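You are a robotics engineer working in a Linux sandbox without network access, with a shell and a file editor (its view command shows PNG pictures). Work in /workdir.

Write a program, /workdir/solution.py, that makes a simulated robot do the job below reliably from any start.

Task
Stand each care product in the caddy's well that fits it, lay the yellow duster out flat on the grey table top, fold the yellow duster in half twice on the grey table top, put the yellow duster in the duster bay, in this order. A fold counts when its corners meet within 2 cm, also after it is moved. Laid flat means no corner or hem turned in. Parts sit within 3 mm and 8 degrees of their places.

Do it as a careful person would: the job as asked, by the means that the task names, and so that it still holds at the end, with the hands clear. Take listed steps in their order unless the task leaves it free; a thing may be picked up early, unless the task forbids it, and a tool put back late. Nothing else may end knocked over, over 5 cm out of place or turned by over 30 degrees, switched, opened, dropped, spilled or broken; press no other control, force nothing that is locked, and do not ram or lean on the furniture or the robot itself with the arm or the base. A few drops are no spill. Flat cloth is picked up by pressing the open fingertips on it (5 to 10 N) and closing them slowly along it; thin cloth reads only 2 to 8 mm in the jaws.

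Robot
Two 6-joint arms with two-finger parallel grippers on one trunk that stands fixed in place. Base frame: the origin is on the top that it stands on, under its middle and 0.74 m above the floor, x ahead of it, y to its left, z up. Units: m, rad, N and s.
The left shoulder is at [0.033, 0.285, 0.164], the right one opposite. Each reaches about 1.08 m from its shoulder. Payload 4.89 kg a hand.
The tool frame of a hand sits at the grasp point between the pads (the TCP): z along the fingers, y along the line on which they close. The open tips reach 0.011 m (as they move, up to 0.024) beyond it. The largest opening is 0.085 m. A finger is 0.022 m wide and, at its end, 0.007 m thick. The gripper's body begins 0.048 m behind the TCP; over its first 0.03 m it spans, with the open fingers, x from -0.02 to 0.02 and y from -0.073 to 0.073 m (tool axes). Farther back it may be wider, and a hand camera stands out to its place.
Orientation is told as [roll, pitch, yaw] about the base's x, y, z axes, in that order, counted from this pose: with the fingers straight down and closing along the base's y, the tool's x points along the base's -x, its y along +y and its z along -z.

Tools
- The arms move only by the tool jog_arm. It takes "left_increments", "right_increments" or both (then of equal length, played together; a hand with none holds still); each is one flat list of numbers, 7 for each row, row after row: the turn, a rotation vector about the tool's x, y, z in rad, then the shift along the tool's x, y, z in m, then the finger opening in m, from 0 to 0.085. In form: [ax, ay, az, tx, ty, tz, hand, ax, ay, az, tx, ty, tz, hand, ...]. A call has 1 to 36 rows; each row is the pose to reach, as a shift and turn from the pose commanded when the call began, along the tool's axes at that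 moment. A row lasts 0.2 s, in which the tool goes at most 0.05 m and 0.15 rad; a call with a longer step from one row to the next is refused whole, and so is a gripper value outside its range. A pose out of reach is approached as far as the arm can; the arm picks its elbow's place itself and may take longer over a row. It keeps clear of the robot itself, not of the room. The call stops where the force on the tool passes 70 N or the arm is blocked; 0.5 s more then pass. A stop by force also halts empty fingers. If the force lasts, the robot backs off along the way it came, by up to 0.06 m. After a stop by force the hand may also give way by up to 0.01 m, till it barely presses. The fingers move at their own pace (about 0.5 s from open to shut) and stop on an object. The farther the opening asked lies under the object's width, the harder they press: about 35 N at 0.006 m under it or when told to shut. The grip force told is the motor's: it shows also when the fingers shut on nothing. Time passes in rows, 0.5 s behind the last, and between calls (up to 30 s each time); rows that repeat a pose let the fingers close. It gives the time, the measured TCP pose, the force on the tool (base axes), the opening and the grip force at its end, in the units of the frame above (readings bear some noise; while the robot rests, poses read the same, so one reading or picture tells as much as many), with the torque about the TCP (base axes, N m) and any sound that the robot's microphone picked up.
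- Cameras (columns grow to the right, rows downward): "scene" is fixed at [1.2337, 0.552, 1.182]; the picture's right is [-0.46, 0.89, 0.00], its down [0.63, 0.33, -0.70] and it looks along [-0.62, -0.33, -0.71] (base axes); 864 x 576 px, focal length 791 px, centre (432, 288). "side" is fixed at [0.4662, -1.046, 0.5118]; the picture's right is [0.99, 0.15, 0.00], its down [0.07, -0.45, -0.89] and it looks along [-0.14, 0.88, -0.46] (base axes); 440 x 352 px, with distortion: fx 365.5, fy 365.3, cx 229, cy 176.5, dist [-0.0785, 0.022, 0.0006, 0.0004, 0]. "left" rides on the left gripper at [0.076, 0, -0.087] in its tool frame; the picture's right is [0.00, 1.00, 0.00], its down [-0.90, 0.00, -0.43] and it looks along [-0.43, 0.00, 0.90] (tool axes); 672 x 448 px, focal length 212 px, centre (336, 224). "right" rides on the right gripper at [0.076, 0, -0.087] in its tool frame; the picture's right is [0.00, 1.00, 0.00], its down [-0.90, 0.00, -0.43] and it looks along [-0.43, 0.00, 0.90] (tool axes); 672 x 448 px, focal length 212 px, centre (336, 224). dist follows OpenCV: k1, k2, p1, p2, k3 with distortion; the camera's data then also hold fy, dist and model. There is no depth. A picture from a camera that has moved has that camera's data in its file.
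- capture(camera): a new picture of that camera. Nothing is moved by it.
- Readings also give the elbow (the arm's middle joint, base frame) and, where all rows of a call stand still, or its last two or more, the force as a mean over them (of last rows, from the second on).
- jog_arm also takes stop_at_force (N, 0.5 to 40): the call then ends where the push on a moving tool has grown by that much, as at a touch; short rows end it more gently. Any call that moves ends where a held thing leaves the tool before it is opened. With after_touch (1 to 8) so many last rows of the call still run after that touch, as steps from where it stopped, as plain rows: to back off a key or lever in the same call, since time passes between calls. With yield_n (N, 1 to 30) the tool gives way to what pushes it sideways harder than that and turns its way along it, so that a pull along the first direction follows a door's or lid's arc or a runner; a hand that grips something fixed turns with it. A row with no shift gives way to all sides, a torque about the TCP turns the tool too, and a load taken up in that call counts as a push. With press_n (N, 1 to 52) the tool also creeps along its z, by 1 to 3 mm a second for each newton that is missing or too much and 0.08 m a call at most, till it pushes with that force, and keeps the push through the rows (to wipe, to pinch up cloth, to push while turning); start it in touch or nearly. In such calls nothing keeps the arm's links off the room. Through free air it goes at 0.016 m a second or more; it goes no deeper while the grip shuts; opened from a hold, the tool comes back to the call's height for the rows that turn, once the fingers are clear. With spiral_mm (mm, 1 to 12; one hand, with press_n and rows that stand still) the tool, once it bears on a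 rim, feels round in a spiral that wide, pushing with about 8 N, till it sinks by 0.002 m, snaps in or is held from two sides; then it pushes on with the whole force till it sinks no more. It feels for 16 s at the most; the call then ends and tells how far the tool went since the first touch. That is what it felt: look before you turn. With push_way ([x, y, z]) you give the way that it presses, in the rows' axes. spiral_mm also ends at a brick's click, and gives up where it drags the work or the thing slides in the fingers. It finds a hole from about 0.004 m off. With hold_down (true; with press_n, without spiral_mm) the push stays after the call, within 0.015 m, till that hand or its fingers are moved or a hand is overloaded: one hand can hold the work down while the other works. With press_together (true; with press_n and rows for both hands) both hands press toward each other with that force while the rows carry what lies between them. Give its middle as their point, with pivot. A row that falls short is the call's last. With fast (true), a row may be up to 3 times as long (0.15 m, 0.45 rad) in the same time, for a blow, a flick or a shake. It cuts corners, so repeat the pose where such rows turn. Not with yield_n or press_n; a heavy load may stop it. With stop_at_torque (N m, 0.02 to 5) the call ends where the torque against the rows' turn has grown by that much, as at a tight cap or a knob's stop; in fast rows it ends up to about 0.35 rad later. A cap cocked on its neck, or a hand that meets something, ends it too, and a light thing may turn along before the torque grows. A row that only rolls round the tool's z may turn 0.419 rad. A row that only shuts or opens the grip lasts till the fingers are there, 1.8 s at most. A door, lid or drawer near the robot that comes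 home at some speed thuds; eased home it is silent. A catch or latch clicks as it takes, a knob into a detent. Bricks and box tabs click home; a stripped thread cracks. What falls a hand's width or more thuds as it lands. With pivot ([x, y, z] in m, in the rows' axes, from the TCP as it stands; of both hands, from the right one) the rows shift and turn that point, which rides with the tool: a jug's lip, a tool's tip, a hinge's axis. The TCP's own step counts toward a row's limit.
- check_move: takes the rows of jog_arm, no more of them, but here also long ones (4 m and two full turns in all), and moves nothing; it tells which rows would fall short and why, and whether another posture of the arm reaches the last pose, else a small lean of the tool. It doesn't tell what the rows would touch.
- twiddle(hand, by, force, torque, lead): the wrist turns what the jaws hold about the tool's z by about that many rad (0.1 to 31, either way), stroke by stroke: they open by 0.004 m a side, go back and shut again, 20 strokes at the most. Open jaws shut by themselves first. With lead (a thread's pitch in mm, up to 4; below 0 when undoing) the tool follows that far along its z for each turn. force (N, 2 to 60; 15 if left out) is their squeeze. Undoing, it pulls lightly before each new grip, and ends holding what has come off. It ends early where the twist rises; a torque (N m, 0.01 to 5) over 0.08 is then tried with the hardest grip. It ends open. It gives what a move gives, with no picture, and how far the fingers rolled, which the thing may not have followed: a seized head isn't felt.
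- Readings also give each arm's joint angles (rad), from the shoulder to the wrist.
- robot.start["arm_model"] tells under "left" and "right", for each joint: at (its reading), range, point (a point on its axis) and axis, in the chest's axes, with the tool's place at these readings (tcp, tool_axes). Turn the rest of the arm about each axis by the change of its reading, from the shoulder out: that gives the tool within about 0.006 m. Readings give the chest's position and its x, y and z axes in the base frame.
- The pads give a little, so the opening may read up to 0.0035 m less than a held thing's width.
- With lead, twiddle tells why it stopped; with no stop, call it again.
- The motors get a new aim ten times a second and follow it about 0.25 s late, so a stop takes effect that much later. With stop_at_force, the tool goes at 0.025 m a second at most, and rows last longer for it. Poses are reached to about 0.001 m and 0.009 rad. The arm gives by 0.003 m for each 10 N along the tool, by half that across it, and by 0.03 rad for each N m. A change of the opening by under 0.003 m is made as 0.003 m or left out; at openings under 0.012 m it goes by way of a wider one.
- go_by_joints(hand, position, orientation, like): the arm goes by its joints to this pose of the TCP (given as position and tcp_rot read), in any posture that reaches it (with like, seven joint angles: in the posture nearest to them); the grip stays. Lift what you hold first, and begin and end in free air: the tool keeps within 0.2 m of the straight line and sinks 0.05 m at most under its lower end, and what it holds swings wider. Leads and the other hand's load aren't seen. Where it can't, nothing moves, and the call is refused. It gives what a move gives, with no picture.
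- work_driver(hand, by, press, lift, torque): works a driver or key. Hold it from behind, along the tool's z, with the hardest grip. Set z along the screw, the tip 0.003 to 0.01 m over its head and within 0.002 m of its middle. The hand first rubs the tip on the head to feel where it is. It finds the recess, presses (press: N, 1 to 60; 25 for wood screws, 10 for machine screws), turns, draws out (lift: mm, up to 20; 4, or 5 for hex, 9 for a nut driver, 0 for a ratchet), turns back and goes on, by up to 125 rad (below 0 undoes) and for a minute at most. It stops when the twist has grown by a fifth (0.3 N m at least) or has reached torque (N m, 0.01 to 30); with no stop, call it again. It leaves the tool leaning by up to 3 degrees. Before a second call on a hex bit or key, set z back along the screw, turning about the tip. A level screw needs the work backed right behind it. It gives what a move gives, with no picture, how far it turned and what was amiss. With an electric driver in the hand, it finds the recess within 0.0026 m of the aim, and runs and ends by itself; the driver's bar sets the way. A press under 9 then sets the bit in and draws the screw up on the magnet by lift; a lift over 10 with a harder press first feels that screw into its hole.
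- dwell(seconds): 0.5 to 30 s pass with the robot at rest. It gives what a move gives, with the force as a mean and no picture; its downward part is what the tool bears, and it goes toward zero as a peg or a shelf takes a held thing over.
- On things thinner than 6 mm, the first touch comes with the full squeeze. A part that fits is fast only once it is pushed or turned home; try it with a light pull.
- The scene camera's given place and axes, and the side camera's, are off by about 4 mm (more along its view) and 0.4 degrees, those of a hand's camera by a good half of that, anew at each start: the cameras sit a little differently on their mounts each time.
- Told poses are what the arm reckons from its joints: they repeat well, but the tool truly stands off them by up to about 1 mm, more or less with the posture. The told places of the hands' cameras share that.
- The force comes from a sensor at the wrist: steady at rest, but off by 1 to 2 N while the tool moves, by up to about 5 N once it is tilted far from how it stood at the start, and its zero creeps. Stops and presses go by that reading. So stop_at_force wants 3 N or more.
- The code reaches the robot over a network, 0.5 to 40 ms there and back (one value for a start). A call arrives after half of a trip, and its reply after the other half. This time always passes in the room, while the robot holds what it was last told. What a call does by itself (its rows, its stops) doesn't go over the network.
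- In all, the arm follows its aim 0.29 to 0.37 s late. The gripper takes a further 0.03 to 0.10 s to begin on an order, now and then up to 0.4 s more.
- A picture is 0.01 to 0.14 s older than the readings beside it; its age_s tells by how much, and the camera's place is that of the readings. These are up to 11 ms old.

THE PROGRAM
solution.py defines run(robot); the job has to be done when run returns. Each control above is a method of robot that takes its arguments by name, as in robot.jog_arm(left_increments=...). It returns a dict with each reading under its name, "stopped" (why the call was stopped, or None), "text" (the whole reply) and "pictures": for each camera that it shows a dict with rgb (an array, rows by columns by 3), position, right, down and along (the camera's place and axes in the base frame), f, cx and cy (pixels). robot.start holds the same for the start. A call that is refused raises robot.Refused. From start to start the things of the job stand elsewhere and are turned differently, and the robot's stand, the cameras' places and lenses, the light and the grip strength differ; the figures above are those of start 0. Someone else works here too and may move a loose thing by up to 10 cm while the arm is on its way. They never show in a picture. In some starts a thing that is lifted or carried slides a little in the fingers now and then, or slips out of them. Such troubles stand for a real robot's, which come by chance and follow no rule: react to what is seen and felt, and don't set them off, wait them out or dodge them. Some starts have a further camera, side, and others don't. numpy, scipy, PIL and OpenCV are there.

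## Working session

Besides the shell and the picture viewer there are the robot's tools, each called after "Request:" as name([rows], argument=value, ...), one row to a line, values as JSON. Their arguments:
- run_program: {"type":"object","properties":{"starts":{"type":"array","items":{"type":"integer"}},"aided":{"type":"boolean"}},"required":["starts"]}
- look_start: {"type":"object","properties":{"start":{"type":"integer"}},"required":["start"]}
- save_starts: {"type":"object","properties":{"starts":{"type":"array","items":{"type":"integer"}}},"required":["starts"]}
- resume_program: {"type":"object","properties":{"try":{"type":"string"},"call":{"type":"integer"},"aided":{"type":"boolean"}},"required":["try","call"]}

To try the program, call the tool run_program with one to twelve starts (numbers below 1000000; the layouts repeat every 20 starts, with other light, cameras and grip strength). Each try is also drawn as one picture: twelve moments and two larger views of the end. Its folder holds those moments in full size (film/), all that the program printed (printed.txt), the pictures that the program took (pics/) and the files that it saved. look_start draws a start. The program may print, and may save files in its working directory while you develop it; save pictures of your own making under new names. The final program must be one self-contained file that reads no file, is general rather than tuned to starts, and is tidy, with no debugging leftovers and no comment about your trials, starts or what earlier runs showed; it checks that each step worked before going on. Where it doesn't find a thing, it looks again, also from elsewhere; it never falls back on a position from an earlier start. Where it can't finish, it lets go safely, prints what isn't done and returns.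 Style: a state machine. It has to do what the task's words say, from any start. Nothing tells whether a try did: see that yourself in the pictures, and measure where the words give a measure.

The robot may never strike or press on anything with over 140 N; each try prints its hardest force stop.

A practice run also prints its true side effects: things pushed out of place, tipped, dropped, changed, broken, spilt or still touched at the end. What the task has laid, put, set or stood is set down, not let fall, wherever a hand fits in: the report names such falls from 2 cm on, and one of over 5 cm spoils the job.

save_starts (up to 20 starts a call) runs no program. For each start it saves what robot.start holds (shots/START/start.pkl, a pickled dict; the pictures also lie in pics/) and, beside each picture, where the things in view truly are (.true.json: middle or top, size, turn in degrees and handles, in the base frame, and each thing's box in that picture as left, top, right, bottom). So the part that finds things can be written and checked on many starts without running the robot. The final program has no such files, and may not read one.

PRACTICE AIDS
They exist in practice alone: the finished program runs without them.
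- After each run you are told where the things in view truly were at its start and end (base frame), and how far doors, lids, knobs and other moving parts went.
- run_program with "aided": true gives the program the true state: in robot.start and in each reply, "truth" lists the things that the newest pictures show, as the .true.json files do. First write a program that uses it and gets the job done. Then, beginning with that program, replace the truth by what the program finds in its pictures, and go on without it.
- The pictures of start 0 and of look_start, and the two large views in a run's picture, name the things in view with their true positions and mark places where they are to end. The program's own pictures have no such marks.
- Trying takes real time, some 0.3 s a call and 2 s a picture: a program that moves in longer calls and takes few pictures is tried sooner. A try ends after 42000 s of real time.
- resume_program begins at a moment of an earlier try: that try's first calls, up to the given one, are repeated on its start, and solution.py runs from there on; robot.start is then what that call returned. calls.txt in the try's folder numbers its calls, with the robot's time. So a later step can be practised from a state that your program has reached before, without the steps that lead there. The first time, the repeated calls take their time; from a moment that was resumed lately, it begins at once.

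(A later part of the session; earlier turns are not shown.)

```bash
cd /workdir; cat src/00_head.py src/55_pinch.py src/50_plan.py
```

```text
"""Stand seven care products in their wells, then spread, fold and stow a duster.

The job is a state machine (class Job, at the end). Below it lie a model of the
two arms, a motion layer, and the picture analysis for caddy, products and cloth.

A pose is the array [x, y, z, yaw, pitch, roll] of a hand's grasp point in the
base frame. Its yaw is not wrapped: it stays within half a turn of the arm's
heading, so that a straight line between two poses never winds up the wrist.
"""
import itertools
import math
import time
from collections import Counter, deque
from dataclasses import dataclass, replace
from enum import Enum, auto
from functools import cached_property

import cv2
import numpy as np
from scipy import ndimage
from scipy.spatial.transform import Rotation

HANDS = ("left", "right")
OTHER = {"left": "right", "right": "left"}
UP, AHEAD = np.array([0.0, 0.0, 1.0]), np.array([1.0, 0.0])
OPEN = 0.085


class Trouble(Exception):
    """A step has not worked; the state machine decides how to go on."""


def norm(v):
    return np.linalg.norm(v, axis=-1)


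def unit(v):
    v = np.asarray(v, float)
    return v / np.maximum(norm(v), 1e-9)[..., None]


def dot(a, b):
    return (a * b).sum(-1)


def wrap(angle, period=2 * math.pi):
    return (angle + period / 2) % period - period / 2


def bearing(v):
    v = np.asarray(v)
    return np.arctan2(v[..., 1], v[..., 0])


def direction(angle):
    return np.stack([np.cos(angle), np.sin(angle)], -1)


def across(v):
    """The plane vector v turned left by a right angle."""
    return np.stack([-v[..., 1], v[..., 0]], -1)


def at_height(xy, z):
    xy = np.asarray(xy, float)[..., :2]
    return np.concatenate([xy, np.broadcast_to(z, xy.shape[:-1])[..., None]], -1)


# ---------------------------------------------------------------- planning how to carry cloth

PINCH_FORCE, HOVER, TIP = 7.0, 0.07, tip_length(0.0)
SWEEP, FLAP, INSET = 0.05, 0.012, 0.017
SKIM, LANDED, HEM_LANDED = 0.11, 0.004, 0.016
WIDEST_HOLD, LIFTED, ARCHED = 0.315, 6, 9
SMOOTH_FORCE, CLOTH_MARGIN, LINK_MARGIN = 5.0, 0.026, 0.02
OVERHANG, EDGE_GAP, LET_GO = 0.021, 0.005, 0.018
END_INSET, END_CREEP, ARCH, LAST_BOW = 0.022, -0.001, 0.125, 0.45
SLIDE_SPAN, TRAIL = 0.08, 0.1

# By the number of folds that the duster has.
END_LANDED = (0.009, 0.012)
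SLIDE_SPOTS = ([(0.04, 0.105), (0.04, -0.105)], [(0.04, 0.0), (SIDE - 0.035, 0.0)], [(0.045, 0.0)])


@dataclass
class Pinch:
    """Two fingers sweep cloth up along the line `inward` and meet at `place`.

    At a hem the inner finger stands still, elsewhere both move. The hand leans to the left
    of that line by `lean`. The way lists the fingertips' stations as (x, y, z, turn, bow):
    the turn counts from the pinch, and the bow tilts the hand away from the cloth.
    """
    place: np.ndarray
    inward: np.ndarray
    opening: float = SWEEP
    at_hem: bool = True
    lean: float = 0.0
    force: float = PINCH_FORCE
    way: np.ndarray = None

    @classmethod
    def of_hem(cls, point, inward, opening=SWEEP):
        return cls(point + (opening + FLAP) * inward, inward, opening)

    @classmethod
    def of_tip(cls, corner):
        """A pinch across the very tip of a corner, which leaves alone a second corner close behind it."""
        return cls(corner.place + 0.027 * corner.inward, across(corner.inward), 0.044, at_hem=False)

    @property
    def outward(self):
        """The direction away from the cloth at the end of the way."""
        return -turned(self.inward, self.way[-1, 3])

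    def posed(self, stations, yaw, tips=TIP):
        side = np.sign(math.sin(yaw - bearing(self.inward)))
        bows, leans = np.broadcast_arrays(stations[:, 4], self.lean)
        angles = Rotation.from_euler("XY", side * np.column_stack([-bows, leans])).as_euler("ZYX")
        poses = np.column_stack([stations[:, :3], angles])
        poses[:, 3] += yaw + stations[:, 3]
        poses[:, 2] += 0.011 * np.abs(np.sin(leans) * np.cos(bows)) + 0.007 * np.abs(np.sin(bows))
        poses[:, :3] -= tips * tool_axes(poses)[..., 2]
        return poses

    def approach(self):
        """The stations above the cloth, on it and closed."""
        first = self.place - self.at_hem * self.inward * self.opening / 2
        return [[*first, HOVER, 0, 0], [*first, 0, 0, 0], [*self.place, 0, 0, 0]]

    def poses(self, arm, flipped):
        """The hand's poses for the approach and along the way."""
        yaw = bearing(self.inward) + (math.pi if flipped else -math.pi) / 2
        poses = self.posed(np.vstack([self.approach(), self.way]), yaw)
        poses[:, 3] += arm.unwound(poses[0])[3] - poses[0, 3]
        return poses

    def checked(self, poses):
        """The poses at which the arm must have room, and its opening there."""
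        stroked = moved(poses[-1], 0.035 * self.at_hem * self.outward)
        return np.linspace(poses, [*poses[1:], stroked], 3, axis=1)[:, 1:], self.opening

    def sweep(self, poses):
        """The rows and openings that close the fingers with both tips down."""
        steps = max(8, round(self.opening / 0.008))
        openings = np.interp(np.arange(-1, steps + 2), (0, steps), (self.opening, 0.0))
        stations = np.array([[*self.place - self.at_hem * self.inward * opening / 2, 0.003, 0, 0] for opening in openings])
        return self.posed(stations, poses[1, 3], np.array([[tip_length(opening)] for opening in openings])), openings


class EdgeGrip(Pinch):
    """A bowed hand takes cloth by its faces where it stands out over the table's edge.

    TRACK tells the lower fingertip's way as (row, opening, how far out from `place`, height). It goes in
    under the end, which may droop, and lifts it before the upper finger shuts on it.
    """
    BOW = 0.85
    TRACK = np.array([(0, 0.062, 0.02, -0.033), (3, 0.062, 0.0, -0.033), (11, 0.032, 0.0, -0.014),
                      (14, 0.021, 0.003, -0.007), (19, 0.0, 0.0, 0.001), (22, 0.0, 0.0, 0.001)])

    @classmethod
    def at(cls, place, inward, lean=0.0):
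        return cls(place, inward, cls.TRACK[0, 1], lean=lean)

    def middles(self, rows):
        """The openings at these rows, and the points between the fingertips."""
        openings, outward, heights = (np.interp(rows, self.TRACK[:, 0], column) for column in self.TRACK.T[1:])
        inward = openings / 2 * math.cos(self.BOW) - outward - 0.011 * abs(math.sin(self.lean)) * math.sin(self.BOW)
        heights += openings / 2 * math.sin(self.BOW)
        return openings, at_height(self.place + np.outer(inward, self.inward), heights)

    def approach(self):
        first, last = self.middles(self.TRACK[[0, -1], 0])[1]
        return [[*point, 0, self.BOW] for point in (first + at_height(-0.02 * self.inward, 0.06), first, last)]

    def checked(self, poses):
        return np.delete(poses, 1, 0), LET_GO

    def sweep(self, poses):
        """The fingers answer sooner than the arm, so they are told a row later."""
        openings, middles = self.middles(np.arange(self.TRACK[-1, 0] + 1))
        shifts = middles - middles[-1] + np.outer([TIP - tip_length(o) for o in openings], tool_axes(poses[2])[:, 2])
        return [moved(poses[2], shift) for shift in shifts], np.r_[openings[0], openings[:-1]]


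def turned(v, angle):
    return v * math.cos(angle) + across(v) * math.sin(angle)


def middle_of(pinches):
    return np.mean([pinch.place for pinch in pinches], 0)


def with_way(pinches, stations, stretch=0.0):
    """The pinches, led as a pair whose middle passes these stations; the stretch is told for each or for all."""
    led = []
    for pinch in pinches:
        offset = pinch.place - middle_of(pinches)
        way = [[*(turned(offset + unit(offset) * more / 2, turn) + (x, y)), z, turn, bow]
               for (x, y, z, turn, bow), more in zip(stations, np.broadcast_to(stretch, len(stations)))]
        led.append(replace(pinch, way=np.array(way)))
    return led


def laying_way(pinches, turn, heading, end, length, run):
    """Stations that lift cloth of this length clear, let its lower hem skim the table, and lay it out."""
    middle, start, top = middle_of(pinches), end - run * heading, length + 0.04
    return [[*middle, min(0.09, length - 0.03), 0, 0],
            [*(middle + start) / 2, max(0.5 * top + 0.09, min(top, 0.2)), turn / 2, 0],
            [*start, top, turn, 0],
            [*start + 0.01 * heading, length + 0.015, turn, 0],
            [*start + SKIM * heading, length - 0.025, turn, 0],
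            [*end, HEM_LANDED, turn, 0]]


def inset(corners):
    return corners + END_INSET * np.outer((1, -1), unit(corners[1] - corners[0]))


def landings(holds, corners, lengths):
    """Where fingertips that took cloth of these lengths at `holds` come down, to lay its end on the far corners."""
    back = holds - inset(corners)
    return inset(corners) + np.outer(lengths + END_CREEP - norm(back), unit(back.sum(0)))


def trailing_way(start, outward, heading, end, height, floor):
    """Stations that draw cloth along a curve, so low that most of it lies on what it passes over and trails behind."""
    first, last = start - TRAIL * outward, end - TRAIL * heading
    guides = np.array([first, first + 0.02 * outward, last - 0.75 * norm(last - first) * heading, last])
    share = np.linspace(0, 1, 201)[:, None] ** 2
    tail = sum(math.comb(3, k) * share ** k * (1 - share) ** (3 - k) * guide for k, guide in enumerate(guides))
    headings = unit(np.vstack([outward, tail[2:] - tail[:-2], heading]))
    lead = tail + TRAIL * headings
    gone = np.concatenate([[0], np.cumsum(norm(np.diff(lead, axis=0)))])
    turns = np.unwrap(bearing(headings))
    heights = np.minimum.reduce([0.02 + 0.5 * gone, floor + LANDED + 0.8 * (gone[-1] - gone), np.full(len(gone), height)])
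    bows = np.interp(gone, (0, 0.15), (EdgeGrip.BOW, 0.0))
    chosen = np.searchsorted(gone, np.linspace(0, gone[-1], 16)).clip(max=len(gone) - 1)
    return np.column_stack([lead, heights, turns - turns[0], bows])[chosen]


def ways_to_pinch(hands, hand, pinch, things):
    """The (cost, gap, arm's balls, pinch, poses) that carry out a pinch with a hand; it leans only where it must."""
    arm, found = hands.arm[hand], []
    for extra, flipped in itertools.product((0.0,) if pinch.lean else (0.0, -0.35, 0.35), (False, True)):
        if extra and any(way[3].lean == pinch.lean for way in found):
            break
        leaning = replace(pinch, lean=pinch.lean + extra)
        poses = leaning.poses(arm, flipped)
        body = arm.body(*leaning.checked(poses))
        gap = min(own_gap(body, hands.table_front).min() - CLOTH_MARGIN,
                  room_gap(joined(body["fingers"], body["palm"]), things).min(),
                  room_gap(joined(body["wrist"], body["forearm"]), things).min() - LINK_MARGIN)
        if gap > 0 and hands.reachable(hand, poses).all():
            cost = 0.2 * np.abs(poses[:, 3]).mean() + norm(poses[:, :2] - arm.foot[:2]).mean() + 3 * abs(extra)
            found.append((cost, gap, whole(body), leaning, poses))
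    return found


def plan_pinches(hands, pinches, things):
    """The (cost, {hand: (pinch, poses)}) that carries out these pinches best, or None."""
    plans = []
    for chosen in itertools.permutations(HANDS, len(pinches)):
        sides = np.diff([pinch.way[-1, 1] for pinch in pinches]) * (1 if chosen[0] == "right" else -1)
        if (sides < -0.1).any():
            continue
        for ways in itertools.product(*(ways_to_pinch(hands, *pair, things) for pair in zip(chosen, pinches))):
            costs, gaps, balls, led, poses = zip(*ways)
            idle = OTHER[chosen[0]]
            other = balls[1] if len(ways) > 1 else whole(hands.body(idle, hands.parked[idle]))
            gap = min(*gaps, ball_gap(balls[0], other).min() - ARMS_MARGIN)
            if gap > 0:
                plans.append((sum(costs) + 100 * max(0.006 - gap, 0), dict(zip(chosen, zip(led, poses)))))
    return min(plans, key=lambda plan: plan[0], default=None)


def best_plan(hands, options, things):
    """The best plan for one of these (cost, pinches), or None."""
    best_cost, best = np.inf, None
    for cost, pinches in sorted(options, key=lambda option: option[0]):
        if cost + 0.45 * len(pinches) + 0.5 > best_cost:
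            break
        plan = plan_pinches(hands, pinches, things)
        if plan and cost + plan[0] < best_cost:
            best_cost, best = cost + plan[0], plan[1]
    return best


class Workspace:
    """The free part of the table beside the caddy, and the ways to lay the duster there."""

    def __init__(self, table, caddy, edge_gap):
        self.caddy, self.front, self.edge_gap = caddy, table[1, 0], edge_gap
        self.left = min(caddy.to_base((x, -BLOCK_HALF[1], 0))[1] for x in (-0.06, 0.27))
        self.middle = np.array([self.front - 0.225, min(0.0, self.left - 0.22)])
        self.bay = caddy.to_base((*BAY_MIDDLE, 0))[:2]

    def hangs(self, pinch):
        """Ways to lift the duster by one point and lay it out lengthwise."""
        heading = np.array([0.0, -1.0])
        turn = np.clip(wrap(bearing(heading) - bearing(-pinch.inward)), -1.6, 1.6)
        for x, y, share in itertools.product((0.0, 0.04), (0.0, 0.05), (1.0, 0.5, 0.0)):
            end = np.array([max(self.middle[0] + 0.02, 0.38) + x, max(self.left - 0.61 - y, -0.46)])
            way = laying_way([pinch], share * turn, heading, end, 0.40, 0.50)
            yield 5 * (x + y) + 1 - share, with_way([pinch], way)

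    def spreads(self, pinches, bodies, width, slack):
        """Ways to lift the duster by two points and lay it out; it lies towards one of `bodies` from them.

        If it may be slack between them, the hands are free to part once it hangs.
        """
        length, shifts, runs = SIDE - SWEEP - FLAP, (0, -0.04, 0.03, -0.09, -0.14), (0.36, 0.33, 0.29)
        parting = max(WIDEST_HOLD - norm(pinches[1].place - pinches[0].place), 0.0) * slack
        middle = np.minimum(self.middle, (1.0, self.left - 0.06 - width / 2))
        for y, run, sign, body in itertools.product(shifts, runs, (-1, 1), bodies):
            heading = np.array([sign, 0.0])
            turn = wrap(bearing(heading) - bearing(-body))
            if abs(turn) < 2.1:
                way = laying_way(pinches, turn, heading, middle + (0, y) + (length - SIDE / 2) * heading, length, run)
                stretch = np.repeat([0.003, max(parting, 0.003)], 3)
                yield 8 * abs(y) + 15 * (0.36 - run) + 0.5 * abs(turn), with_way(pinches, way, stretch)

    def smoothings(self, points, outward, pull, apart):
        """Ways to press shut fingers on two points of a hem and draw them outward, and each aside by its `apart`."""
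        along = unit(points[1] - points[0])
        for share, inward in itertools.product((1.0, 0.6), (-outward, along)):
            ends = points + share * (pull * outward + np.outer(apart * (-1, 1), along))
            if ends[:, 0].max() < self.front - 0.01:
                yield 5 * (1 - share) + abs(inward @ along), [
                    Pinch(point, inward, 0.0, False, force=SMOOTH_FORCE, way=np.array([[*end, 0, 0, 0]]))
                    for point, end in zip(points, ends)]

    def slides(self, ends, inward, folds):
        """The way to press open fingertips on the duster and slide it until this side stands out over the edge."""
        spots = np.array(SLIDE_SPOTS[folds])
        pinches = [Pinch(ends.mean(0) + depth * inward + aside * across(inward), across(inward), SLIDE_SPAN, False)
                   for depth, aside in spots]
        y = min((0.0, -0.015, 0.02)[folds], self.left - (0.2, 0.15, 0.15)[folds])
        start, end = middle_of(pinches), np.array([self.front + OVERHANG - spots[:, 0].mean(), y])
        turn = wrap(-bearing(-inward))
        turned_at = end - (0.025 * abs(turn), 0)
        way = [[*start + share ** 2 * (turned_at - start), 0, share * turn, 0] for share in np.arange(1, 7) / 6]
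        return abs(turn), with_way(pinches, way + [[*end, 0, turn, 0]])

    def nudge(self, middle):
        """The way to press open fingertips on a duster that lies partly on the bay's wall, and slide it in."""
        shift = self.bay - middle
        pinch = Pinch(middle + 0.02 * unit(shift), across(unit(shift)), SLIDE_SPAN, False)
        return 0.0, with_way([pinch], [[*pinch.place + shift + 0.005 * unit(shift), 0, 0, 0]])

    def at_edge(self, points, inward):
        """Where lines from these points into the cloth come to the table's edge."""
        return points + np.multiply.outer((self.front + self.edge_gap - points[..., 0]) / inward[0], inward)

    def fold_overs(self, ends, others, lengths, folds):
        """Ways to take the end that stands out over the edge by both corners, and lay it on the other end."""
        inward = unit((others - ends).sum(0))
        holds = self.at_edge(inset(ends), inward)
        goals = landings(holds, others, lengths)
        start, end = holds.mean(0), goals.mean(0)
        turn = wrap(bearing(goals[1] - goals[0]) - bearing(holds[1] - holds[0]))
        shares = np.array([0.04, 0.12, 0.25, 0.37, 0.5, 0.63, 0.75, 0.88, 1.0])
        way = np.column_stack([start + np.outer(shares, end - start), END_LANDED[folds] + ARCH * np.sin(math.pi * shares),
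                               turn * shares, np.interp(shares, (0.04, 0.5, 0.88), (EdgeGrip.BOW, 0.0, -LAST_BOW))])
        for bow, apart, both in itertools.product((0.0, 0.15, 0.3, LAST_BOW), (0.1, 0.22, 0.34), np.arange(-2, 3) * 0.12):
            grips = [EdgeGrip.at(hold, inward, side * apart + both) for hold, side in zip(holds, (1, -1))]
            stations = np.maximum(way, [-np.inf] * 4 + [-bow])
            yield 6 * apart + 5 * abs(both) + 8 * (LAST_BOW - bow), with_way(grips, stations)

    def stows(self, point, inward):
        """Ways to take the duster by the middle of the fold that stands out, and draw it into the bay."""
        hold, heading = self.at_edge(point, inward), self.caddy.axes[:2, 1]
        end = self.bay + (SIDE / 4 + 0.008 - norm(point - hold)) * heading
        way = trailing_way(hold, -inward, turned(heading, 0.09), end, WALL_TOP + 0.025, BAY_FLOOR + 0.003)
        for bow in (0.45, 0.3, 0.15, 0.0):
            yield 10 * (0.45 - bow), with_way([EdgeGrip.at(hold, inward)], np.maximum(way, [-np.inf] * 4 + [bow]))


# ---------------------------------------------------------------- planning looks and grips

CAMERA = np.array([0.076, 0.0, -0.087])
STANDING_LEANS = (0.0, -0.2, 0.26, -0.35, 0.45, 0.7, 0.95)
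FALLEN_LEANS = (-0.65, 0.95, -0.5, 1.1, -0.8, 0.8, 1.25, -0.3, 0.5, 0.0, 1.57, -1.57, -1.25)
PAD_INSET, PICK_PLAY, PLACE_PLAY = 0.010, 0.028, 0.010


def view_poses(hands, hand, target, distance, things):
    """The poses from which a hand's camera looks down on a point from this far, the plainest first."""
    yaws, pitches = (grid.ravel() for grid in np.meshgrid(np.arange(12) * math.pi / 6, (0, -0.3, 0.3, -0.55, 0.55)))
    poses = make_pose([0, 0, 0], yaws, pitches)
    poses[:, :3] = target - tool_axes(poses) @ (CAMERA + distance * unit([-0.15, 0, 1]))
    poses = hands.arm[hand].unwound(poses)
    clear = hands.gap(hand, poses, OPEN, things, hands.parked[OTHER[hand]]) > 0.015
    poses = poses[clear & hands.reachable(hand, poses)]
    return poses[np.argsort(np.abs(poses[:, 4]) + 0.1 * np.abs(poses[:, 3]))]


def grip_pose(product, yaw, lean):
    """The pose that has the pads on a product at its grip height, the hand leaning from its axis."""
    kind = product.kind
    pitch = lean + product.tilt * np.cos(yaw - product.yaw)
    pose = make_pose(product.point(kind.grip_height), yaw, pitch)
    tip_above_table = pose[..., 2] - PAD_INSET * np.cos(pitch) - 0.011 * np.abs(np.sin(pitch))
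    pose[..., 2] += np.maximum(0.002 - tip_above_table, 0)
    pose[..., :3] -= (tip_length(kind.width) - PAD_INSET) * tool_axes(pose)[..., 2]
    return pose


def hover_rise(product):
    kind = product.kind
    return 0.035 + (kind.height - kind.grip_height if product.upright else kind.radius + 0.02)


@dataclass
class Grip:
    """How a product sits in a hand: its foot in the tool frame, and the hand's lean from its axis."""
    kind: Kind
    foot: np.ndarray
    lean: float

    @classmethod
    def of(cls, product, pose):
        foot = (product.origin - pose[:3]) @ tool_axes(pose)
        return cls(product.kind, foot, pose[4] - product.tilt * math.cos(pose[3] - product.yaw))

    def product(self, pose):
        return Product(self.kind, pose[:3] + tool_axes(pose) @ self.foot, pose[3], pose[4] - self.lean)

    def pose(self, foot, yaw):
        """The hand's pose that has the product upright on this point."""
        pose = make_pose(foot, yaw, self.lean)
        pose[..., :3] -= tool_axes(pose) @ self.foot
        return pose

    @property
    def balls(self):
        axis = -np.array([-math.sin(self.lean), 0, math.cos(self.lean)])
        radius = self.kind.radius * (1.3 if self.kind.square else 1.0)
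        return strung([(self.foot + 0.5 * radius * axis, self.foot + (self.kind.height - 0.5 * radius) * axis, 8, radius)])


@dataclass
class Transfer:
    cost: float
    hand: str
    product: Product
    goal: Product
    lean: float
    pick: np.ndarray
    place: np.ndarray


def best_hold(hands, hand, product, lean, play, things):
    """The best (cost, pose) for reaching down to a product, or None."""
    kind = product.kind
    count = 2 if not product.upright else 4 if kind.square else 24
    poses = hands.arm[hand].unwound(grip_pose(product, product.yaw + np.arange(count) * 2 * math.pi / count, lean))
    poses = poses[np.abs(poses[:, 4]) < 1.3]
    if not len(poses):
        return None
    column = np.array([moved(poses, (0, 0, rise)) for rise in (0.0, 0.02, 0.04, 0.065, 0.095, 0.125)])
    gaps = hands.gap(hand, column, min(OPEN, kind.width + play), things, hands.parked[OTHER[hand]]).min(0)
    costs = np.maximum(0.014 - gaps, 0) * 150 + 0.15 * np.abs(poses[:, 3]) + 2.0 * np.abs(poses[:, 4])
    costs[(gaps < 0.002) | ~hands.reachable(hand, column).all(0)] = np.inf
    best = np.argmin(costs)
    return (costs[best], poses[best]) if np.isfinite(costs[best]) else None


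def plan_transfer(hands, product, goals, things):
    """The best Transfer of a product to the first of these goals that it can be brought to, or None."""
    picks = {}
    for goal in goals:
        plans = []
        for lean, hand in itertools.product(STANDING_LEANS if product.upright else FALLEN_LEANS, HANDS):
            if product.upright and plans and min(plan.cost for plan in plans) < 4.0 * abs(lean):
                break
            if (lean, hand) not in picks:
                picks[lean, hand] = (best_hold(hands, hand, product, lean, PICK_PLAY, things)
                                     or best_hold(hands, hand, product, lean, PLACE_PLAY, things))
            pick = picks[lean, hand]
            place = pick and best_hold(hands, hand, goal, lean, PLACE_PLAY, things)
            if place:
                change = 0.0 if norm(hands.aim[OTHER[hand]] - hands.parked[OTHER[hand]]) < 0.05 else 0.4
                plans.append(Transfer(pick[0] + place[0] + change, hand, product, goal, lean, pick[1], place[1]))
        if plans:
            return min(plans, key=lambda plan: plan.cost)
    return None


def roomy_opening(hands, hand, pose, kind, things):
    """As wide an opening for reaching round a product as its neighbours allow."""
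    column = np.array([moved(pose, (0, 0, rise)) for rise in (0.0, 0.02, 0.04)])
    for play in np.linspace(PICK_PLAY, PLACE_PLAY, 4):
        opening = min(OPEN, kind.width + play)
        if hands.gap(hand, column, opening, things, hands.parked[OTHER[hand]]).min() > 0.002:
            break
    return opening
```

```bash
cd /workdir; cat src/44_outline.py src/60_scene.py; cat exp/t_step.py; cat exp/dev.py
```

```text
# ---------------------------------------------------------------- seeing the duster

SIDE = 0.32
MAP_CORNER, MAP_CELL, MAP_SHAPE = np.array([0.0, -0.66]), 0.0015, (440, 880)
MAP = MAP_CORNER + MAP_CELL * np.stack(np.indices(MAP_SHAPE), -1)


def disc(radius):
    size = 2 * round(radius / MAP_CELL) + 1
    return cv2.getStructuringElement(cv2.MORPH_ELLIPSE, (size, size))


@dataclass
class Corner:
    """A corner of an outline with its two edges, as directions and straight lengths."""
    place: np.ndarray
    edges: np.ndarray
    lengths: np.ndarray

    @property
    def angle(self):
        return math.acos(np.clip(self.edges[0] @ self.edges[1], -1, 1))

    @property
    def inward(self):
        return unit(self.edges.sum(0))


class Outline:
    """The duster's outline on the table, counterclockwise in even steps."""
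    STEP = 0.002

    def __init__(self, mask, unseen):
        contour = max(cv2.findContours(np.uint8(mask), cv2.RETR_EXTERNAL, cv2.CHAIN_APPROX_NONE)[0], key=len)
        cells = contour[:, 0, ::-1]
        line = ndimage.gaussian_filter1d(MAP_CORNER + MAP_CELL * cells, 1.0, axis=0, mode="wrap")
        line = np.vstack([line, line[:1]])
        way = np.concatenate([[0], np.cumsum(norm(np.diff(line, axis=0)))])
        steps = np.arange(0, way[-1], self.STEP)
        self.points = np.stack([np.interp(steps, way, line[:, k]) for k in range(2)], -1)
        if dot(across(self.points), np.roll(self.points, -1, 0)).sum() < 0:
            self.points = self.points[::-1]
        self.area = mask.sum() * MAP_CELL ** 2
        self.middle = MAP[mask].mean(0)
        self.cut = cv2.dilate(np.uint8(unseen), disc(0.004))[tuple(cells.T)].mean()
        self.corners = self.find_corners()

    def run(self, index, first, last):
        """The points from first to last (m) along the outline, counted from one of them."""
        steps = np.arange(round(abs(first) / self.STEP), round(abs(last) / self.STEP) + 1)
        return self.points[(index + int(np.sign(last)) * steps) % len(self.points)]

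    def edge(self, index, way):
        """The straight edge that leaves a point: a point on it, its direction and its length."""
        near = self.run(index, 0.008, way * 0.04)
        heading = unit(near[-4:].mean(0) - near[:4].mean(0))
        points = self.run(index, 0.0, way * 1.6 * SIDE)
        chords = unit(points[5:] - points[0])
        bulge = np.tril(np.abs(across(chords) @ (points[5:] - points[0]).T)).max(1)
        bent = np.flatnonzero(bulge > 0.004 + 0.035 * norm(points[5:] - points[0]))
        end = points[5:][bent[0] - 1 if len(bent) else -1]
        return near.mean(0), heading, norm(end - points[0])

    def find_corners(self):
        reach = round(0.016 / self.STEP)
        ahead, behind = (np.roll(self.points, k, 0) - self.points for k in (-reach, reach))
        bend = wrap(bearing(ahead) - bearing(-behind))
        peaks = (bend == ndimage.maximum_filter1d(bend, 2 * reach + 1, mode="wrap")) & (bend > 0.5)
        corners = []
        for index in np.flatnonzero(peaks):
            (a, u, m), (b, v, n) = self.edge(index, 1), self.edge(index, -1)
            place = self.points[index]
            if abs(across(u) @ v) > 0.5:
                crossing = a + u * (across(b - a) @ v) / (across(u) @ v)
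                place = crossing if norm(crossing - place) < 0.006 else place
            corners.append(Corner(place, np.array([u, v]), np.array([m, n])))
        return corners

    def distance(self, points):
        """How far points lie outside the outline."""
        contour = np.float32(self.points)
        return np.array([-cv2.pointPolygonTest(contour, (float(x), float(y)), True) for x, y in points])

    def inward(self, point):
        """The direction from a point of the outline into the cloth."""
        around = direction(np.arange(36) * math.pi / 18)
        return unit(around[self.distance(point + 0.04 * around) < 0].sum(0) + 0.01 * (self.middle - point))

    @cached_property
    def frame(self):
        """The corners, counterclockwise, between the four straight lines that follow the outline best."""
        corners = cv2.boxPoints(cv2.minAreaRect(np.float32(self.points))).astype(float)
        if across(corners[1] - corners[0]) @ (corners[2] - corners[1]) < 0:
            corners = corners[::-1]
        normals, offsets = [], []
        for a, b in zip(corners, np.roll(corners, -1, 0)):
            along, inside = np.array([unit(b - a), across(unit(b - a))]) @ (self.points - (a + b) / 2).T
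            near = (np.abs(along) < 0.4 * norm(b - a)) & (inside < 0.04)
            slope, offset = np.polyfit(along[near], inside[near], 1) if near.sum() > 20 else (0.0, 0.0)
            normals.append(across(unit(b - a)) - np.clip(slope, -0.3, 0.3) * unit(b - a))
            offsets.append(normals[-1] @ (a + b) / 2 + offset)
        return np.array([np.linalg.solve([normals[i - 1], normals[i]], [offsets[i - 1], offsets[i]]) for i in range(4)])

    @property
    def sides(self):
        return norm(np.roll(self.frame, -1, 0) - self.frame)

    def frame_towards(self, way):
        """The frame's corners, beginning with the side that faces this way."""
        inwards = across(unit(np.roll(self.frame, -1, 0) - self.frame))
        return np.roll(self.frame, -np.argmin(inwards @ way), 0)

    def side_towards(self, way):
        """Both ends of the frame's side that faces this way, and the direction from it into the cloth."""
        ends = self.frame_towards(way)[:2]
        return ends, across(unit(ends[1] - ends[0]))

    def tip(self, frame, index):
        """The cloth's corner near that of a frame, placed by the edges close to it."""
        tip = frame[index]
        edges = unit(frame[[index - 1, (index + 1) % 4]] - tip)
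        for reach in (0.06, 0.03):
            local = ((self.points - tip) @ np.linalg.inv(edges)).T
            offsets = [aside[(np.abs(along / reach - 0.6) < 0.4) & (np.abs(aside) < 0.025)]
                       for aside, along in (local, local[::-1])]
            if min(map(len, offsets)) > 5:
                tip = tip + [np.median(offset) for offset in offsets] @ edges
        return tip

    def tips_towards(self, way):
        """The cloth's corners, beginning with the side that faces this way."""
        return np.array([self.tip(self.frame_towards(way), index) for index in range(4)])

    @property
    def dent(self):
        """How far the cloth falls short of its frame, as it does at a turned-in corner."""
        return self.distance(np.linspace(self.frame, np.roll(self.frame, -1, 0), 20).reshape(-1, 2)).max()


class TableMap:
    """Finds the duster from above, and remembers the yellow paint marks that it must ignore."""

    def __init__(self):
        self.marks = np.zeros(MAP_SHAPE, bool)

    @staticmethod
    def yellow(picture, caddy, points):
        """Which of these points look like the duster, and which are in view."""
        over_caddy = caddy.footprint(points) < 0.015
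        pixels = picture.project(at_height(points, np.where(over_caddy, BAY_FLOOR + 0.004, 0.002)))
        colour = sampled(picture.colour, pixels)
        seen = picture.sees(pixels) & (norm(points - caddy.to_base((-0.02, 0, 0))[:2]) > 0.07)
        glaring = sampled(np.asarray(picture.shot["rgb"], np.uint8), pixels)[..., 0] > 250
        least = np.where(over_caddy, 0.38, np.where(glaring, 0.15, 0.29))
        return seen & (yellowness(colour) > least) & (colour[..., 0] > 0.3), seen

    def outline(self, picture, caddy, learn=True):
        yellow, seen = self.yellow(picture, caddy, MAP)
        yellow = cv2.morphologyEx(np.uint8(yellow), cv2.MORPH_OPEN, disc(0.0015)) > 0
        labels, count = ndimage.label(yellow & ~self.marks)
        sizes = np.bincount(labels.ravel())[1:]
        if not count or sizes.max() * MAP_CELL ** 2 < 0.008:
            return None
        cloth = ndimage.binary_fill_holes(labels == 1 + sizes.argmax())
        apart = seen & (cv2.dilate(np.uint8(cloth), disc(0.02)) == 0) & (caddy.footprint(MAP) > 0.015)
        if learn:
            self.marks[apart] = cv2.dilate(np.uint8(yellow & apart), disc(0.003))[apart] > 0
        cloth |= yellow & self.marks & (cv2.morphologyEx(np.uint8(cloth), cv2.MORPH_CLOSE, disc(0.12)) > 0)
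        return Outline(cloth, ~seen)


# ---------------------------------------------------------------- what is known of the table

SURE, DOUBTFUL, GONE = 0.32, 0.22, 0.12
CALM = 0.25


class Scene:
    """Takes the pictures and keeps track of table, caddy and products."""

    def __init__(self, hands):
        self.hands = hands
        self.mounts = {hand: np.zeros(6) for hand in HANDS}
        self.recent = deque(maxlen=8)
        self.table = self.caddy = None
        self.loose, self.last_seen = {}, {}
        self.seated, self.given_up, self.mistaken = [], [], []

    def products(self, without=None):
        seats = [self.caddy.seat(kind) for kind in self.seated]
        return [product for product in seats + list(self.loose.values()) if product.kind != without]

    def things(self, without=None):
        return [self.caddy] + self.products(without) if self.caddy else []

    @property
    def missing(self):
        return [kind for kind in KINDS if kind not in (*self.loose, *self.seated, *self.given_up)]

    def note(self, product):
        kind = product.kind
        self.forget(kind)
        self.last_seen[kind] = product.middle
        if product.upright and norm(product.origin - self.caddy.seat(kind).origin) < 0.0045:
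            self.seated.append(kind)
        else:
            self.loose[kind] = product

    def forget(self, kind):
        self.loose.pop(kind, None)
        self.seated = [other for other in self.seated if other != kind]

    def see(self, hand):
        """A picture from a hand's camera, once the arm has come to rest."""
        hands = self.hands
        time.sleep(CALM)
        shot = hands.call("capture", camera=hand)["pictures"][hand]
        arms = [hands.arm[arm].body(hands.pose(arm), np.clip(hands.width(arm), 0, OPEN)) for arm in HANDS]
        self.recent.append(Picture(shot, joined(*map(whole, arms)), self.mounts[hand]))
        return self.recent[-1]

    def look_at(self, target, distance, choice=0):
        """Look down on a point with whichever hand can; choice picks another side to look from."""
        hands, things = self.hands, self.things()
        for hand in sorted(HANDS, key=lambda hand: abs(target[1] - 0.08 - hands.arm[hand].foot[1])):
            poses = view_poses(hands, hand, target, distance, things)
            if choice:
                poses = poses[np.abs(poses[:, 4]) > 0.1]
            if len(poses):
                hands.arrange({hand: poses[3 * choice % len(poses)]}, things)
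                return self.see(hand)
        raise Trouble("no pose to look from")

    def measure_front(self):
        """Find the table's front edge exactly in the last picture, as the place where its grey ends."""
        picture, xs = self.recent[-1], self.table[1, 0] + np.arange(-0.015, 0.015, 0.0005)
        pixels = picture.project(spread_out(xs, np.arange(-0.25, 0.15, 0.004)).reshape(-1, len(xs), 3))
        colours = sampled(picture.colour, pixels)[picture.sees(pixels).all(1)]
        if len(colours) > 20:
            tints = np.median(colours[..., ::2] / colours[..., 1:2], 0)
            off = norm(tints - tints[:10].mean(0))
            self.table[1, 0] = self.hands.table_front = xs[np.argmax(off > 0.35 * np.median(off[-16:]))]

    def calibrate(self, hand):
        """Look at the caddy from several sides, which tells how the hand's camera is mounted."""
        hands, things = self.hands, self.things()
        poses = view_poses(hands, hand, self.caddy.to_base(BLOCK_TOP * UP), 0.19, things)
        pictures = []
        while len(poses) and len(pictures) < 3:
            pose, poses = poses[0], poses[np.abs(wrap(poses[:, 3] - poses[0, 3])) > 1.2]
            poses = poses[np.argsort(np.abs(poses[:, 4]) + 0.2 * np.abs(poses[:, 3] - pose[3]))]
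            try:
                hands.arrange({hand: pose}, things, lowest=0.09)
            except Trouble:
                continue
            pictures.append(self.see(hand))
        if len(pictures) > 1:
            caddy, mount, met = calibrate(pictures, self.caddy)
            if met > 0.65:
                self.caddy, self.mounts[hand] = caddy, mount

    def refit_caddy(self, picture, held=()):
        """Fit the caddy to a picture, and search for it if it has been moved; tells whether it showed."""
        caddy, met = fit_caddy([picture], self.caddy, self.products() + list(held))
        if met < 0.55:
            caddy, met = find_caddy([picture], held)
            caddy, met = fit_caddy([picture], caddy, [*map(caddy.seat, self.seated), *held])
        if met >= 0.55:
            self.caddy = caddy
        return met >= 0.55

    def places(self, pictures):
        """Points of the table and the caddy that a product could rest on, as far as they are in view."""
        places = spread_out(*(np.arange(low + 0.01, high, 0.005) for low, high in self.table.T))
        places = places[np.any([picture.sees(picture.project(places)) & (norm(places - picture.place) < 0.6)
                                for picture in pictures], 0)]
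        on_block = self.caddy.distance(at_height(places, 0.02)) < 0
        places[:, 2] = np.where(on_block, BLOCK_TOP, np.where(self.caddy.footprint(places) < 0, BAY_FLOOR, 0))
        return places

    def find(self, pictures, tilt=0.0, rise=0.0, slack=0.0):
        """Look in these pictures for the missing products, resting with this tilt."""
        if not self.missing:
            return
        places, found = self.places(pictures) + rise * UP, []
        wells = np.array([self.caddy.seat(kind).origin for kind in KINDS])
        for kind in self.missing:
            for score, product in sightings(pictures, kind, np.vstack([places, wells]), tilt, self.products(), slack):
                mistakes = sum(old.kind == kind and norm(old.middle - product.middle) < 0.02 for old in self.mistaken)
                found.append((score - 0.06 * mistakes, product))
        for score, product in sorted(found, key=lambda pair: -pair[0]):
            vacant = all(other.distance(product.middle) > 0.004 for other in self.products())
            if score > SURE + 0.04 * slack and vacant and product.kind in self.missing:
                self.note(product)

    def review(self, picture):
        """Check the products that a picture shows plainly, and forget those that are no longer there."""
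        for product in self.products():
            others = self.products(product.kind)
            if product.upright and in_plain_view(picture, product, others):
                score, fitted = rated([picture], product, others)
                if score < (GONE if product.kind in self.seated else DOUBTFUL):
                    self.forget(product.kind)
                elif product.kind in self.loose and norm(fitted.origin - product.origin) > 0.005:
                    self.note(fitted)

    def bare(self, spot, radius):
        """Whether the newest picture of a spot on the table shows no cloth there."""
        points = spot + at_height(radius * np.array([0.5, 1.0])[:, None, None] * direction(np.arange(12) * math.pi / 6), 0.0)
        for picture in reversed(self.recent):
            pixels = picture.project(points)
            if picture.sees(pixels).all():
                return (yellowness(sampled(picture.colour, pixels)) < 0.25).all()
        return False

    def free_spots(self, product, lying=False):
        """Places on the table to put a product for a while, the handiest first."""
        radius = product.kind.height / 2 if lying else product.kind.radius
        spots = spread_out(np.arange(0.24, self.table[1, 0] - 0.08, 0.04), np.arange(-0.42, 0.2, 0.04))
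        room = room_gap((spots[:, None] + 0.02 * UP, np.array([radius])), self.things(product.kind))
        costs = (norm(spots[:, :2] - (0.36, -0.12)) + 0.5 * norm(spots[:, :2] - product.middle[:2])
                 + 5 * np.maximum(0.08 - room, 0))
        if product.upright and product.origin[2] < 0.003:
            costs[norm(spots - product.origin) < 0.06] = np.inf
        order = [i for i in np.argsort(costs) if room[i] > 0.03 and np.isfinite(costs[i])]
        bare = (spots[i] for i in order if self.bare(spots[i], radius + 0.015))
        return [Product(product.kind, spot) for spot in itertools.islice(bare, 8)]


import sys,glob,re,pickle,cv2,numpy as np
sys.path.insert(0,'/workdir'); import tools
def cases(pats):
    for run in sorted(r for p in pats for r in glob.glob('runs/'+p+'_start*')):
        last=None
        for l in open(run+'/log.txt'):
            m=re.search(r'cap (\d+) \w+ inspect',l)
            if m: cap=int(m[1])
            if ' STATE ' in l and l.split()[-1]!='INSPECT': last=l.split()[-1]
            if 'FOLDED? 2' in l and last=='STOW':
                c=pickle.load(open(glob.glob(run+'/cap_%03d_*'%cap)[0],'rb')); c['rgb']=cv2.imdecode(c['png'],1)[:,:,::-1].copy()
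                yield run[5:].replace('start','')+'#%d'%cap,int(re.search(r'gap (\d+)',l)[1]),c
if __name__=='__main__':
    ims=[];lab=[]
    for n,g,c in cases(sys.argv[1:]):
        d=c['truth']['yellow duster']; m=d['centre']; x0,y0=m[0]-.11,m[1]-.12; res=.0007
        T=tools.rect(c,x0,x0+.22,y0,y0+.22,.012,res); 
        G=T[...,:2].mean(-1); lo=np.median(G[100:200,100:200]); T=np.clip((T.astype(float)/lo-.6)*480,0,255).astype('u1')
        for p in d['own_corners']: cv2.circle(T,(int((p[1]-y0)/res),int((p[0]-x0)/res)),2,(0,0,255),-1)
        ims.append(T); lab.append('%s g%d'%(n,g))
    tools.grid(ims,6,'v/g.png',lab)


# ======== development wrapper
import pickle, os, re, traceback
LOGF=open('log.txt','a'); TRUTH={}; D=dict(n=0,state='start',tag='',t=0.0,calls=0)
START=int((re.findall(r'start(\d+)',os.getcwd()) or [0])[-1])
def fmt(x):
    if isinstance(x,(np.ndarray,float,np.floating)): return str(np.round(x,4).tolist())
    if isinstance(x,Product): return '%s@%s y%.2f t%.2f'%(x.kind.name,fmt(x.origin),x.yaw,x.tilt)
    if isinstance(x,Kind): return x.name
    if isinstance(x,(list,tuple)): return '['+', '.join(map(fmt,x))+']'
    return str(x)
def log(*a): LOGF.write('[%.1f c%d] '%(D['t'],D['calls'])+' '.join(map(fmt,a))+'\n'); LOGF.flush()
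def print(*a): log('PRINT',*a); __import__('builtins').print(*a)
NAMES={'beeswax tin':'beeswax tin','paint pot':'touch-up paint pot','filler stick':'wax filler stick','scratch pen':'scratch pen','glue bottle':'glue bottle','oil bottle':'oak oil bottle','wax brush':'wax brush'}
_call=Hands.call
def call(H,name,**a):
    r=_call(H,name,**a); D['t']=H.reading['time']; D['calls']+=1
    for t in r.get('truth') or []: TRUTH[t['name']]=t
    if name=='capture':
        cam=a['camera']; p=dict(r['pictures'][cam]); D['n']+=1; tag=(D['state']+('_'+D['tag'] if D['tag'] else '')).replace(' ','_')
        arms=joined(*(whole(H.arm[h].body(H.pose(h),min(max(H.width(h),0),OPEN))) for h in HANDS))
        p.update(cam=cam,tag=tag,truth=dict(TRUTH),poses={h:H.pose(h) for h in HANDS},widths={h:H.width(h) for h in HANDS},time=D['t'],arms=arms,mount=JOB.scene.mounts.get(cam),marks=None)
        p['png']=cv2.imencode('.png',p.pop('rgb')[:,:,::-1])[1]
        pickle.dump(p,open('cap_%03d_%s.pkl'%(D['n'],tag),'wb')); log('  cap',D['n'],cam,tag)
    elif name=='jog_arm':
        hs=[h for h in HANDS if h+'_increments' in a]; o={k:v for k,v in a.items() if 'increments' not in k}
        log('  jog',len(a[hs[0]+'_increments'])//7,o or '',r['stopped'] or '',*[x for h in hs for x in (h[0],H.pose(h),'w',float(H.width(h)),'F',np.round(H.reading[h+'_wrist_force'],1))])
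    return r
Hands.call=call
def snap(cam,tag):
    D['tag']=tag; JOB.hands.call('capture',camera=cam); D['tag']=''
def traced_fn(owner,name,show):
    f=getattr(owner,name) if owner else globals()[name]
    def g(*a,**k):
        t=time.process_time(); r=f(*a,**k); s=show(r,*a)
        if s is not None: log(' ',name,'%.1fs'%(time.process_time()-t),*s)
        return r
    setattr(owner,name,g) if owner else globals().__setitem__(name,g)
def truth_of(kind):
    t=TRUTH.get(NAMES[kind.name]); return t and (t['centre'],t['foot_top_z'],t['tilt'])
traced_fn(Scene,'note',lambda r,s,p:(p,'true',truth_of(p.kind)))
traced_fn(Scene,'forget',lambda r,s,k:None)
traced_fn(Scene,'find',lambda r,s,*a:(a[1:],'missing',s.missing))
traced_fn(Scene,'refit_caddy',lambda r,s,*a:(r,s.caddy.origin,s.caddy.yaw))
traced_fn(None,'calibrate',lambda r,*a:(r[0].origin,r[1]*1000,r[2]))
traced_fn(None,'find_table',lambda r,*a:(r,))
traced_fn(None,'fit_held',lambda r,*a:(r[0],r[1],'true',truth_of(r[1].kind)))
traced_fn(None,'plan_transfer',lambda r,*a:(a[1].kind,r and (r.cost,r.hand,r.lean,r.pick,r.place)))
traced_fn(ProductSteps,'locate',lambda r,s,p,*a:(p,'->',r))
traced_fn(Scene,'review',lambda r,s,*a:('missing',s.missing) if s.missing else None)
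traced_fn(None,'best_plan',lambda r,*a:(r and [(h,p.place,p.inward,p.lean,q[2],q[-1]) for h,(p,q) in r.items()],))
traced_fn(Scene,'measure_front',lambda r,s:(float(s.table[1,0]),))
traced_fn(DusterSteps,'changed',lambda r,*a:(float(r),))
traced_fn(DusterSteps,'draw_taut',lambda r,s:(list(r.values()),) if len(r)>0 else None)
traced_fn(DusterSteps,'lies_flat',lambda r,*a:(r,))
def show_outline(o,*a):
    d=TRUTH.get('yellow duster',{})
    if not o: return (None,)
    c=np.array(d.get('own_corners',np.zeros((4,3))))
    return ('area %.3f cut %.2f'%(o.area/SIDE**2,o.cut),'sides',(o.sides*1000).round(),'dent',round(o.dent*1000),'corners',[(k.place.round(3),round(math.degrees(k.angle))) for k in o.corners],'TRUE',d.get('lies_open'),d.get('top_z'),c,'pairs',(np.sort(norm(c[:,None]-c)[np.triu_indices(4,1)])*1000).round())
traced_fn(DusterSteps,'find',show_outline)
traced_fn(DusterSteps,'next_to_unfold',lambda r,s,*a:(r.name,[float(h[0]) for h in s.hems()[:3]]))
_fw=DusterSteps.folded_well
def true_gap(folds):
    c=corners(); d=np.sort(norm(c[:,None]-c)[np.triu_indices(4,1)]); return 0 if not folds else d[1] if folds==1 else d[-1]
def folded_well(s,o):
    r=_fw(s,o); c=corners(); gap=true_gap(s.folds)
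    log('FOLDED?',s.folds,r,'gap',round(gap*1000),'sides',(o.sides*1000).round(),'dent',round(o.dent*1000),'top',TRUTH['yellow duster'].get('top_z'),(c*1000).round().astype(int).tolist())
    return gap<.045 if os.path.exists('/workdir/exp/TRUST_TRUTH') else r
DusterSteps.folded_well=folded_well
_step=Job.step
def step(job,state):
    D['state']=state.name.lower(); log('STATE',state.name)
    if job.duster.folds is not None: D['was_flat']=True
    if os.path.exists('/workdir/exp/CAP') and job.duster.folds is None and D['t']>float(open('/workdir/exp/CAP').read()):
        log('CAPPED'); return State.FINISH
    try: return _step(job,state)
    except Exception:
        log('CRASH',traceback.format_exc()); D['crashes']=D.get('crashes',0)+1
        if D['crashes']>3: return State.FINISH
        return State.RECOVER_PRODUCT if state in job.product_steps else State.RECOVER_DUSTER
Job.step=step
def corners(): return np.array(TRUTH['yellow duster']['own_corners'])
def report(s,tag,c0=None):
    c=corners()
    log('RESULT',D['state'],s.folds,tag,'w',[round(s.hands.width(h)*1000,1) for h in s.plan or ()],((c-(0 if c0 is None else c0))*1000).round().astype(int).tolist())
_lay=DusterSteps.lay; _sweep=DusterSteps.sweep; _withdraw=DusterSteps.withdraw
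traced_fn(DusterSteps,'aim_fold',lambda r,s,t:('shifts',[v*1000 for v in r.values()],'lengths',s.lengths*1000,'tips',(t*1000).round(),'true',(corners()*1000).round()))
traced_fn(None,'landings',lambda r,h,c,l:('holds',(h*1000).round(),'corners',(c*1000).round(),'->',(r*1000).round()))
def sweep(s):
    c0=corners(); _sweep(s)
    if D['state'] in ('fold','stow'):
        snap(list(s.plan)[-1],'pinched'); report(s,'pinched',c0)
def lay(s,*a):
    _lay(s,*a)
    if D['state'] in ('fold','stow'):
        snap(list(s.plan)[-1],'laid'); report(s,'laid')
DusterSteps.lay=lay; DusterSteps.sweep=sweep
def run(robot):
    global JOB
    for t in robot.start.get('truth') or []: TRUTH[t['name']]=t
    JOB=Job(robot); JOB.run(); D['state']='end'; snap('scene','')
```

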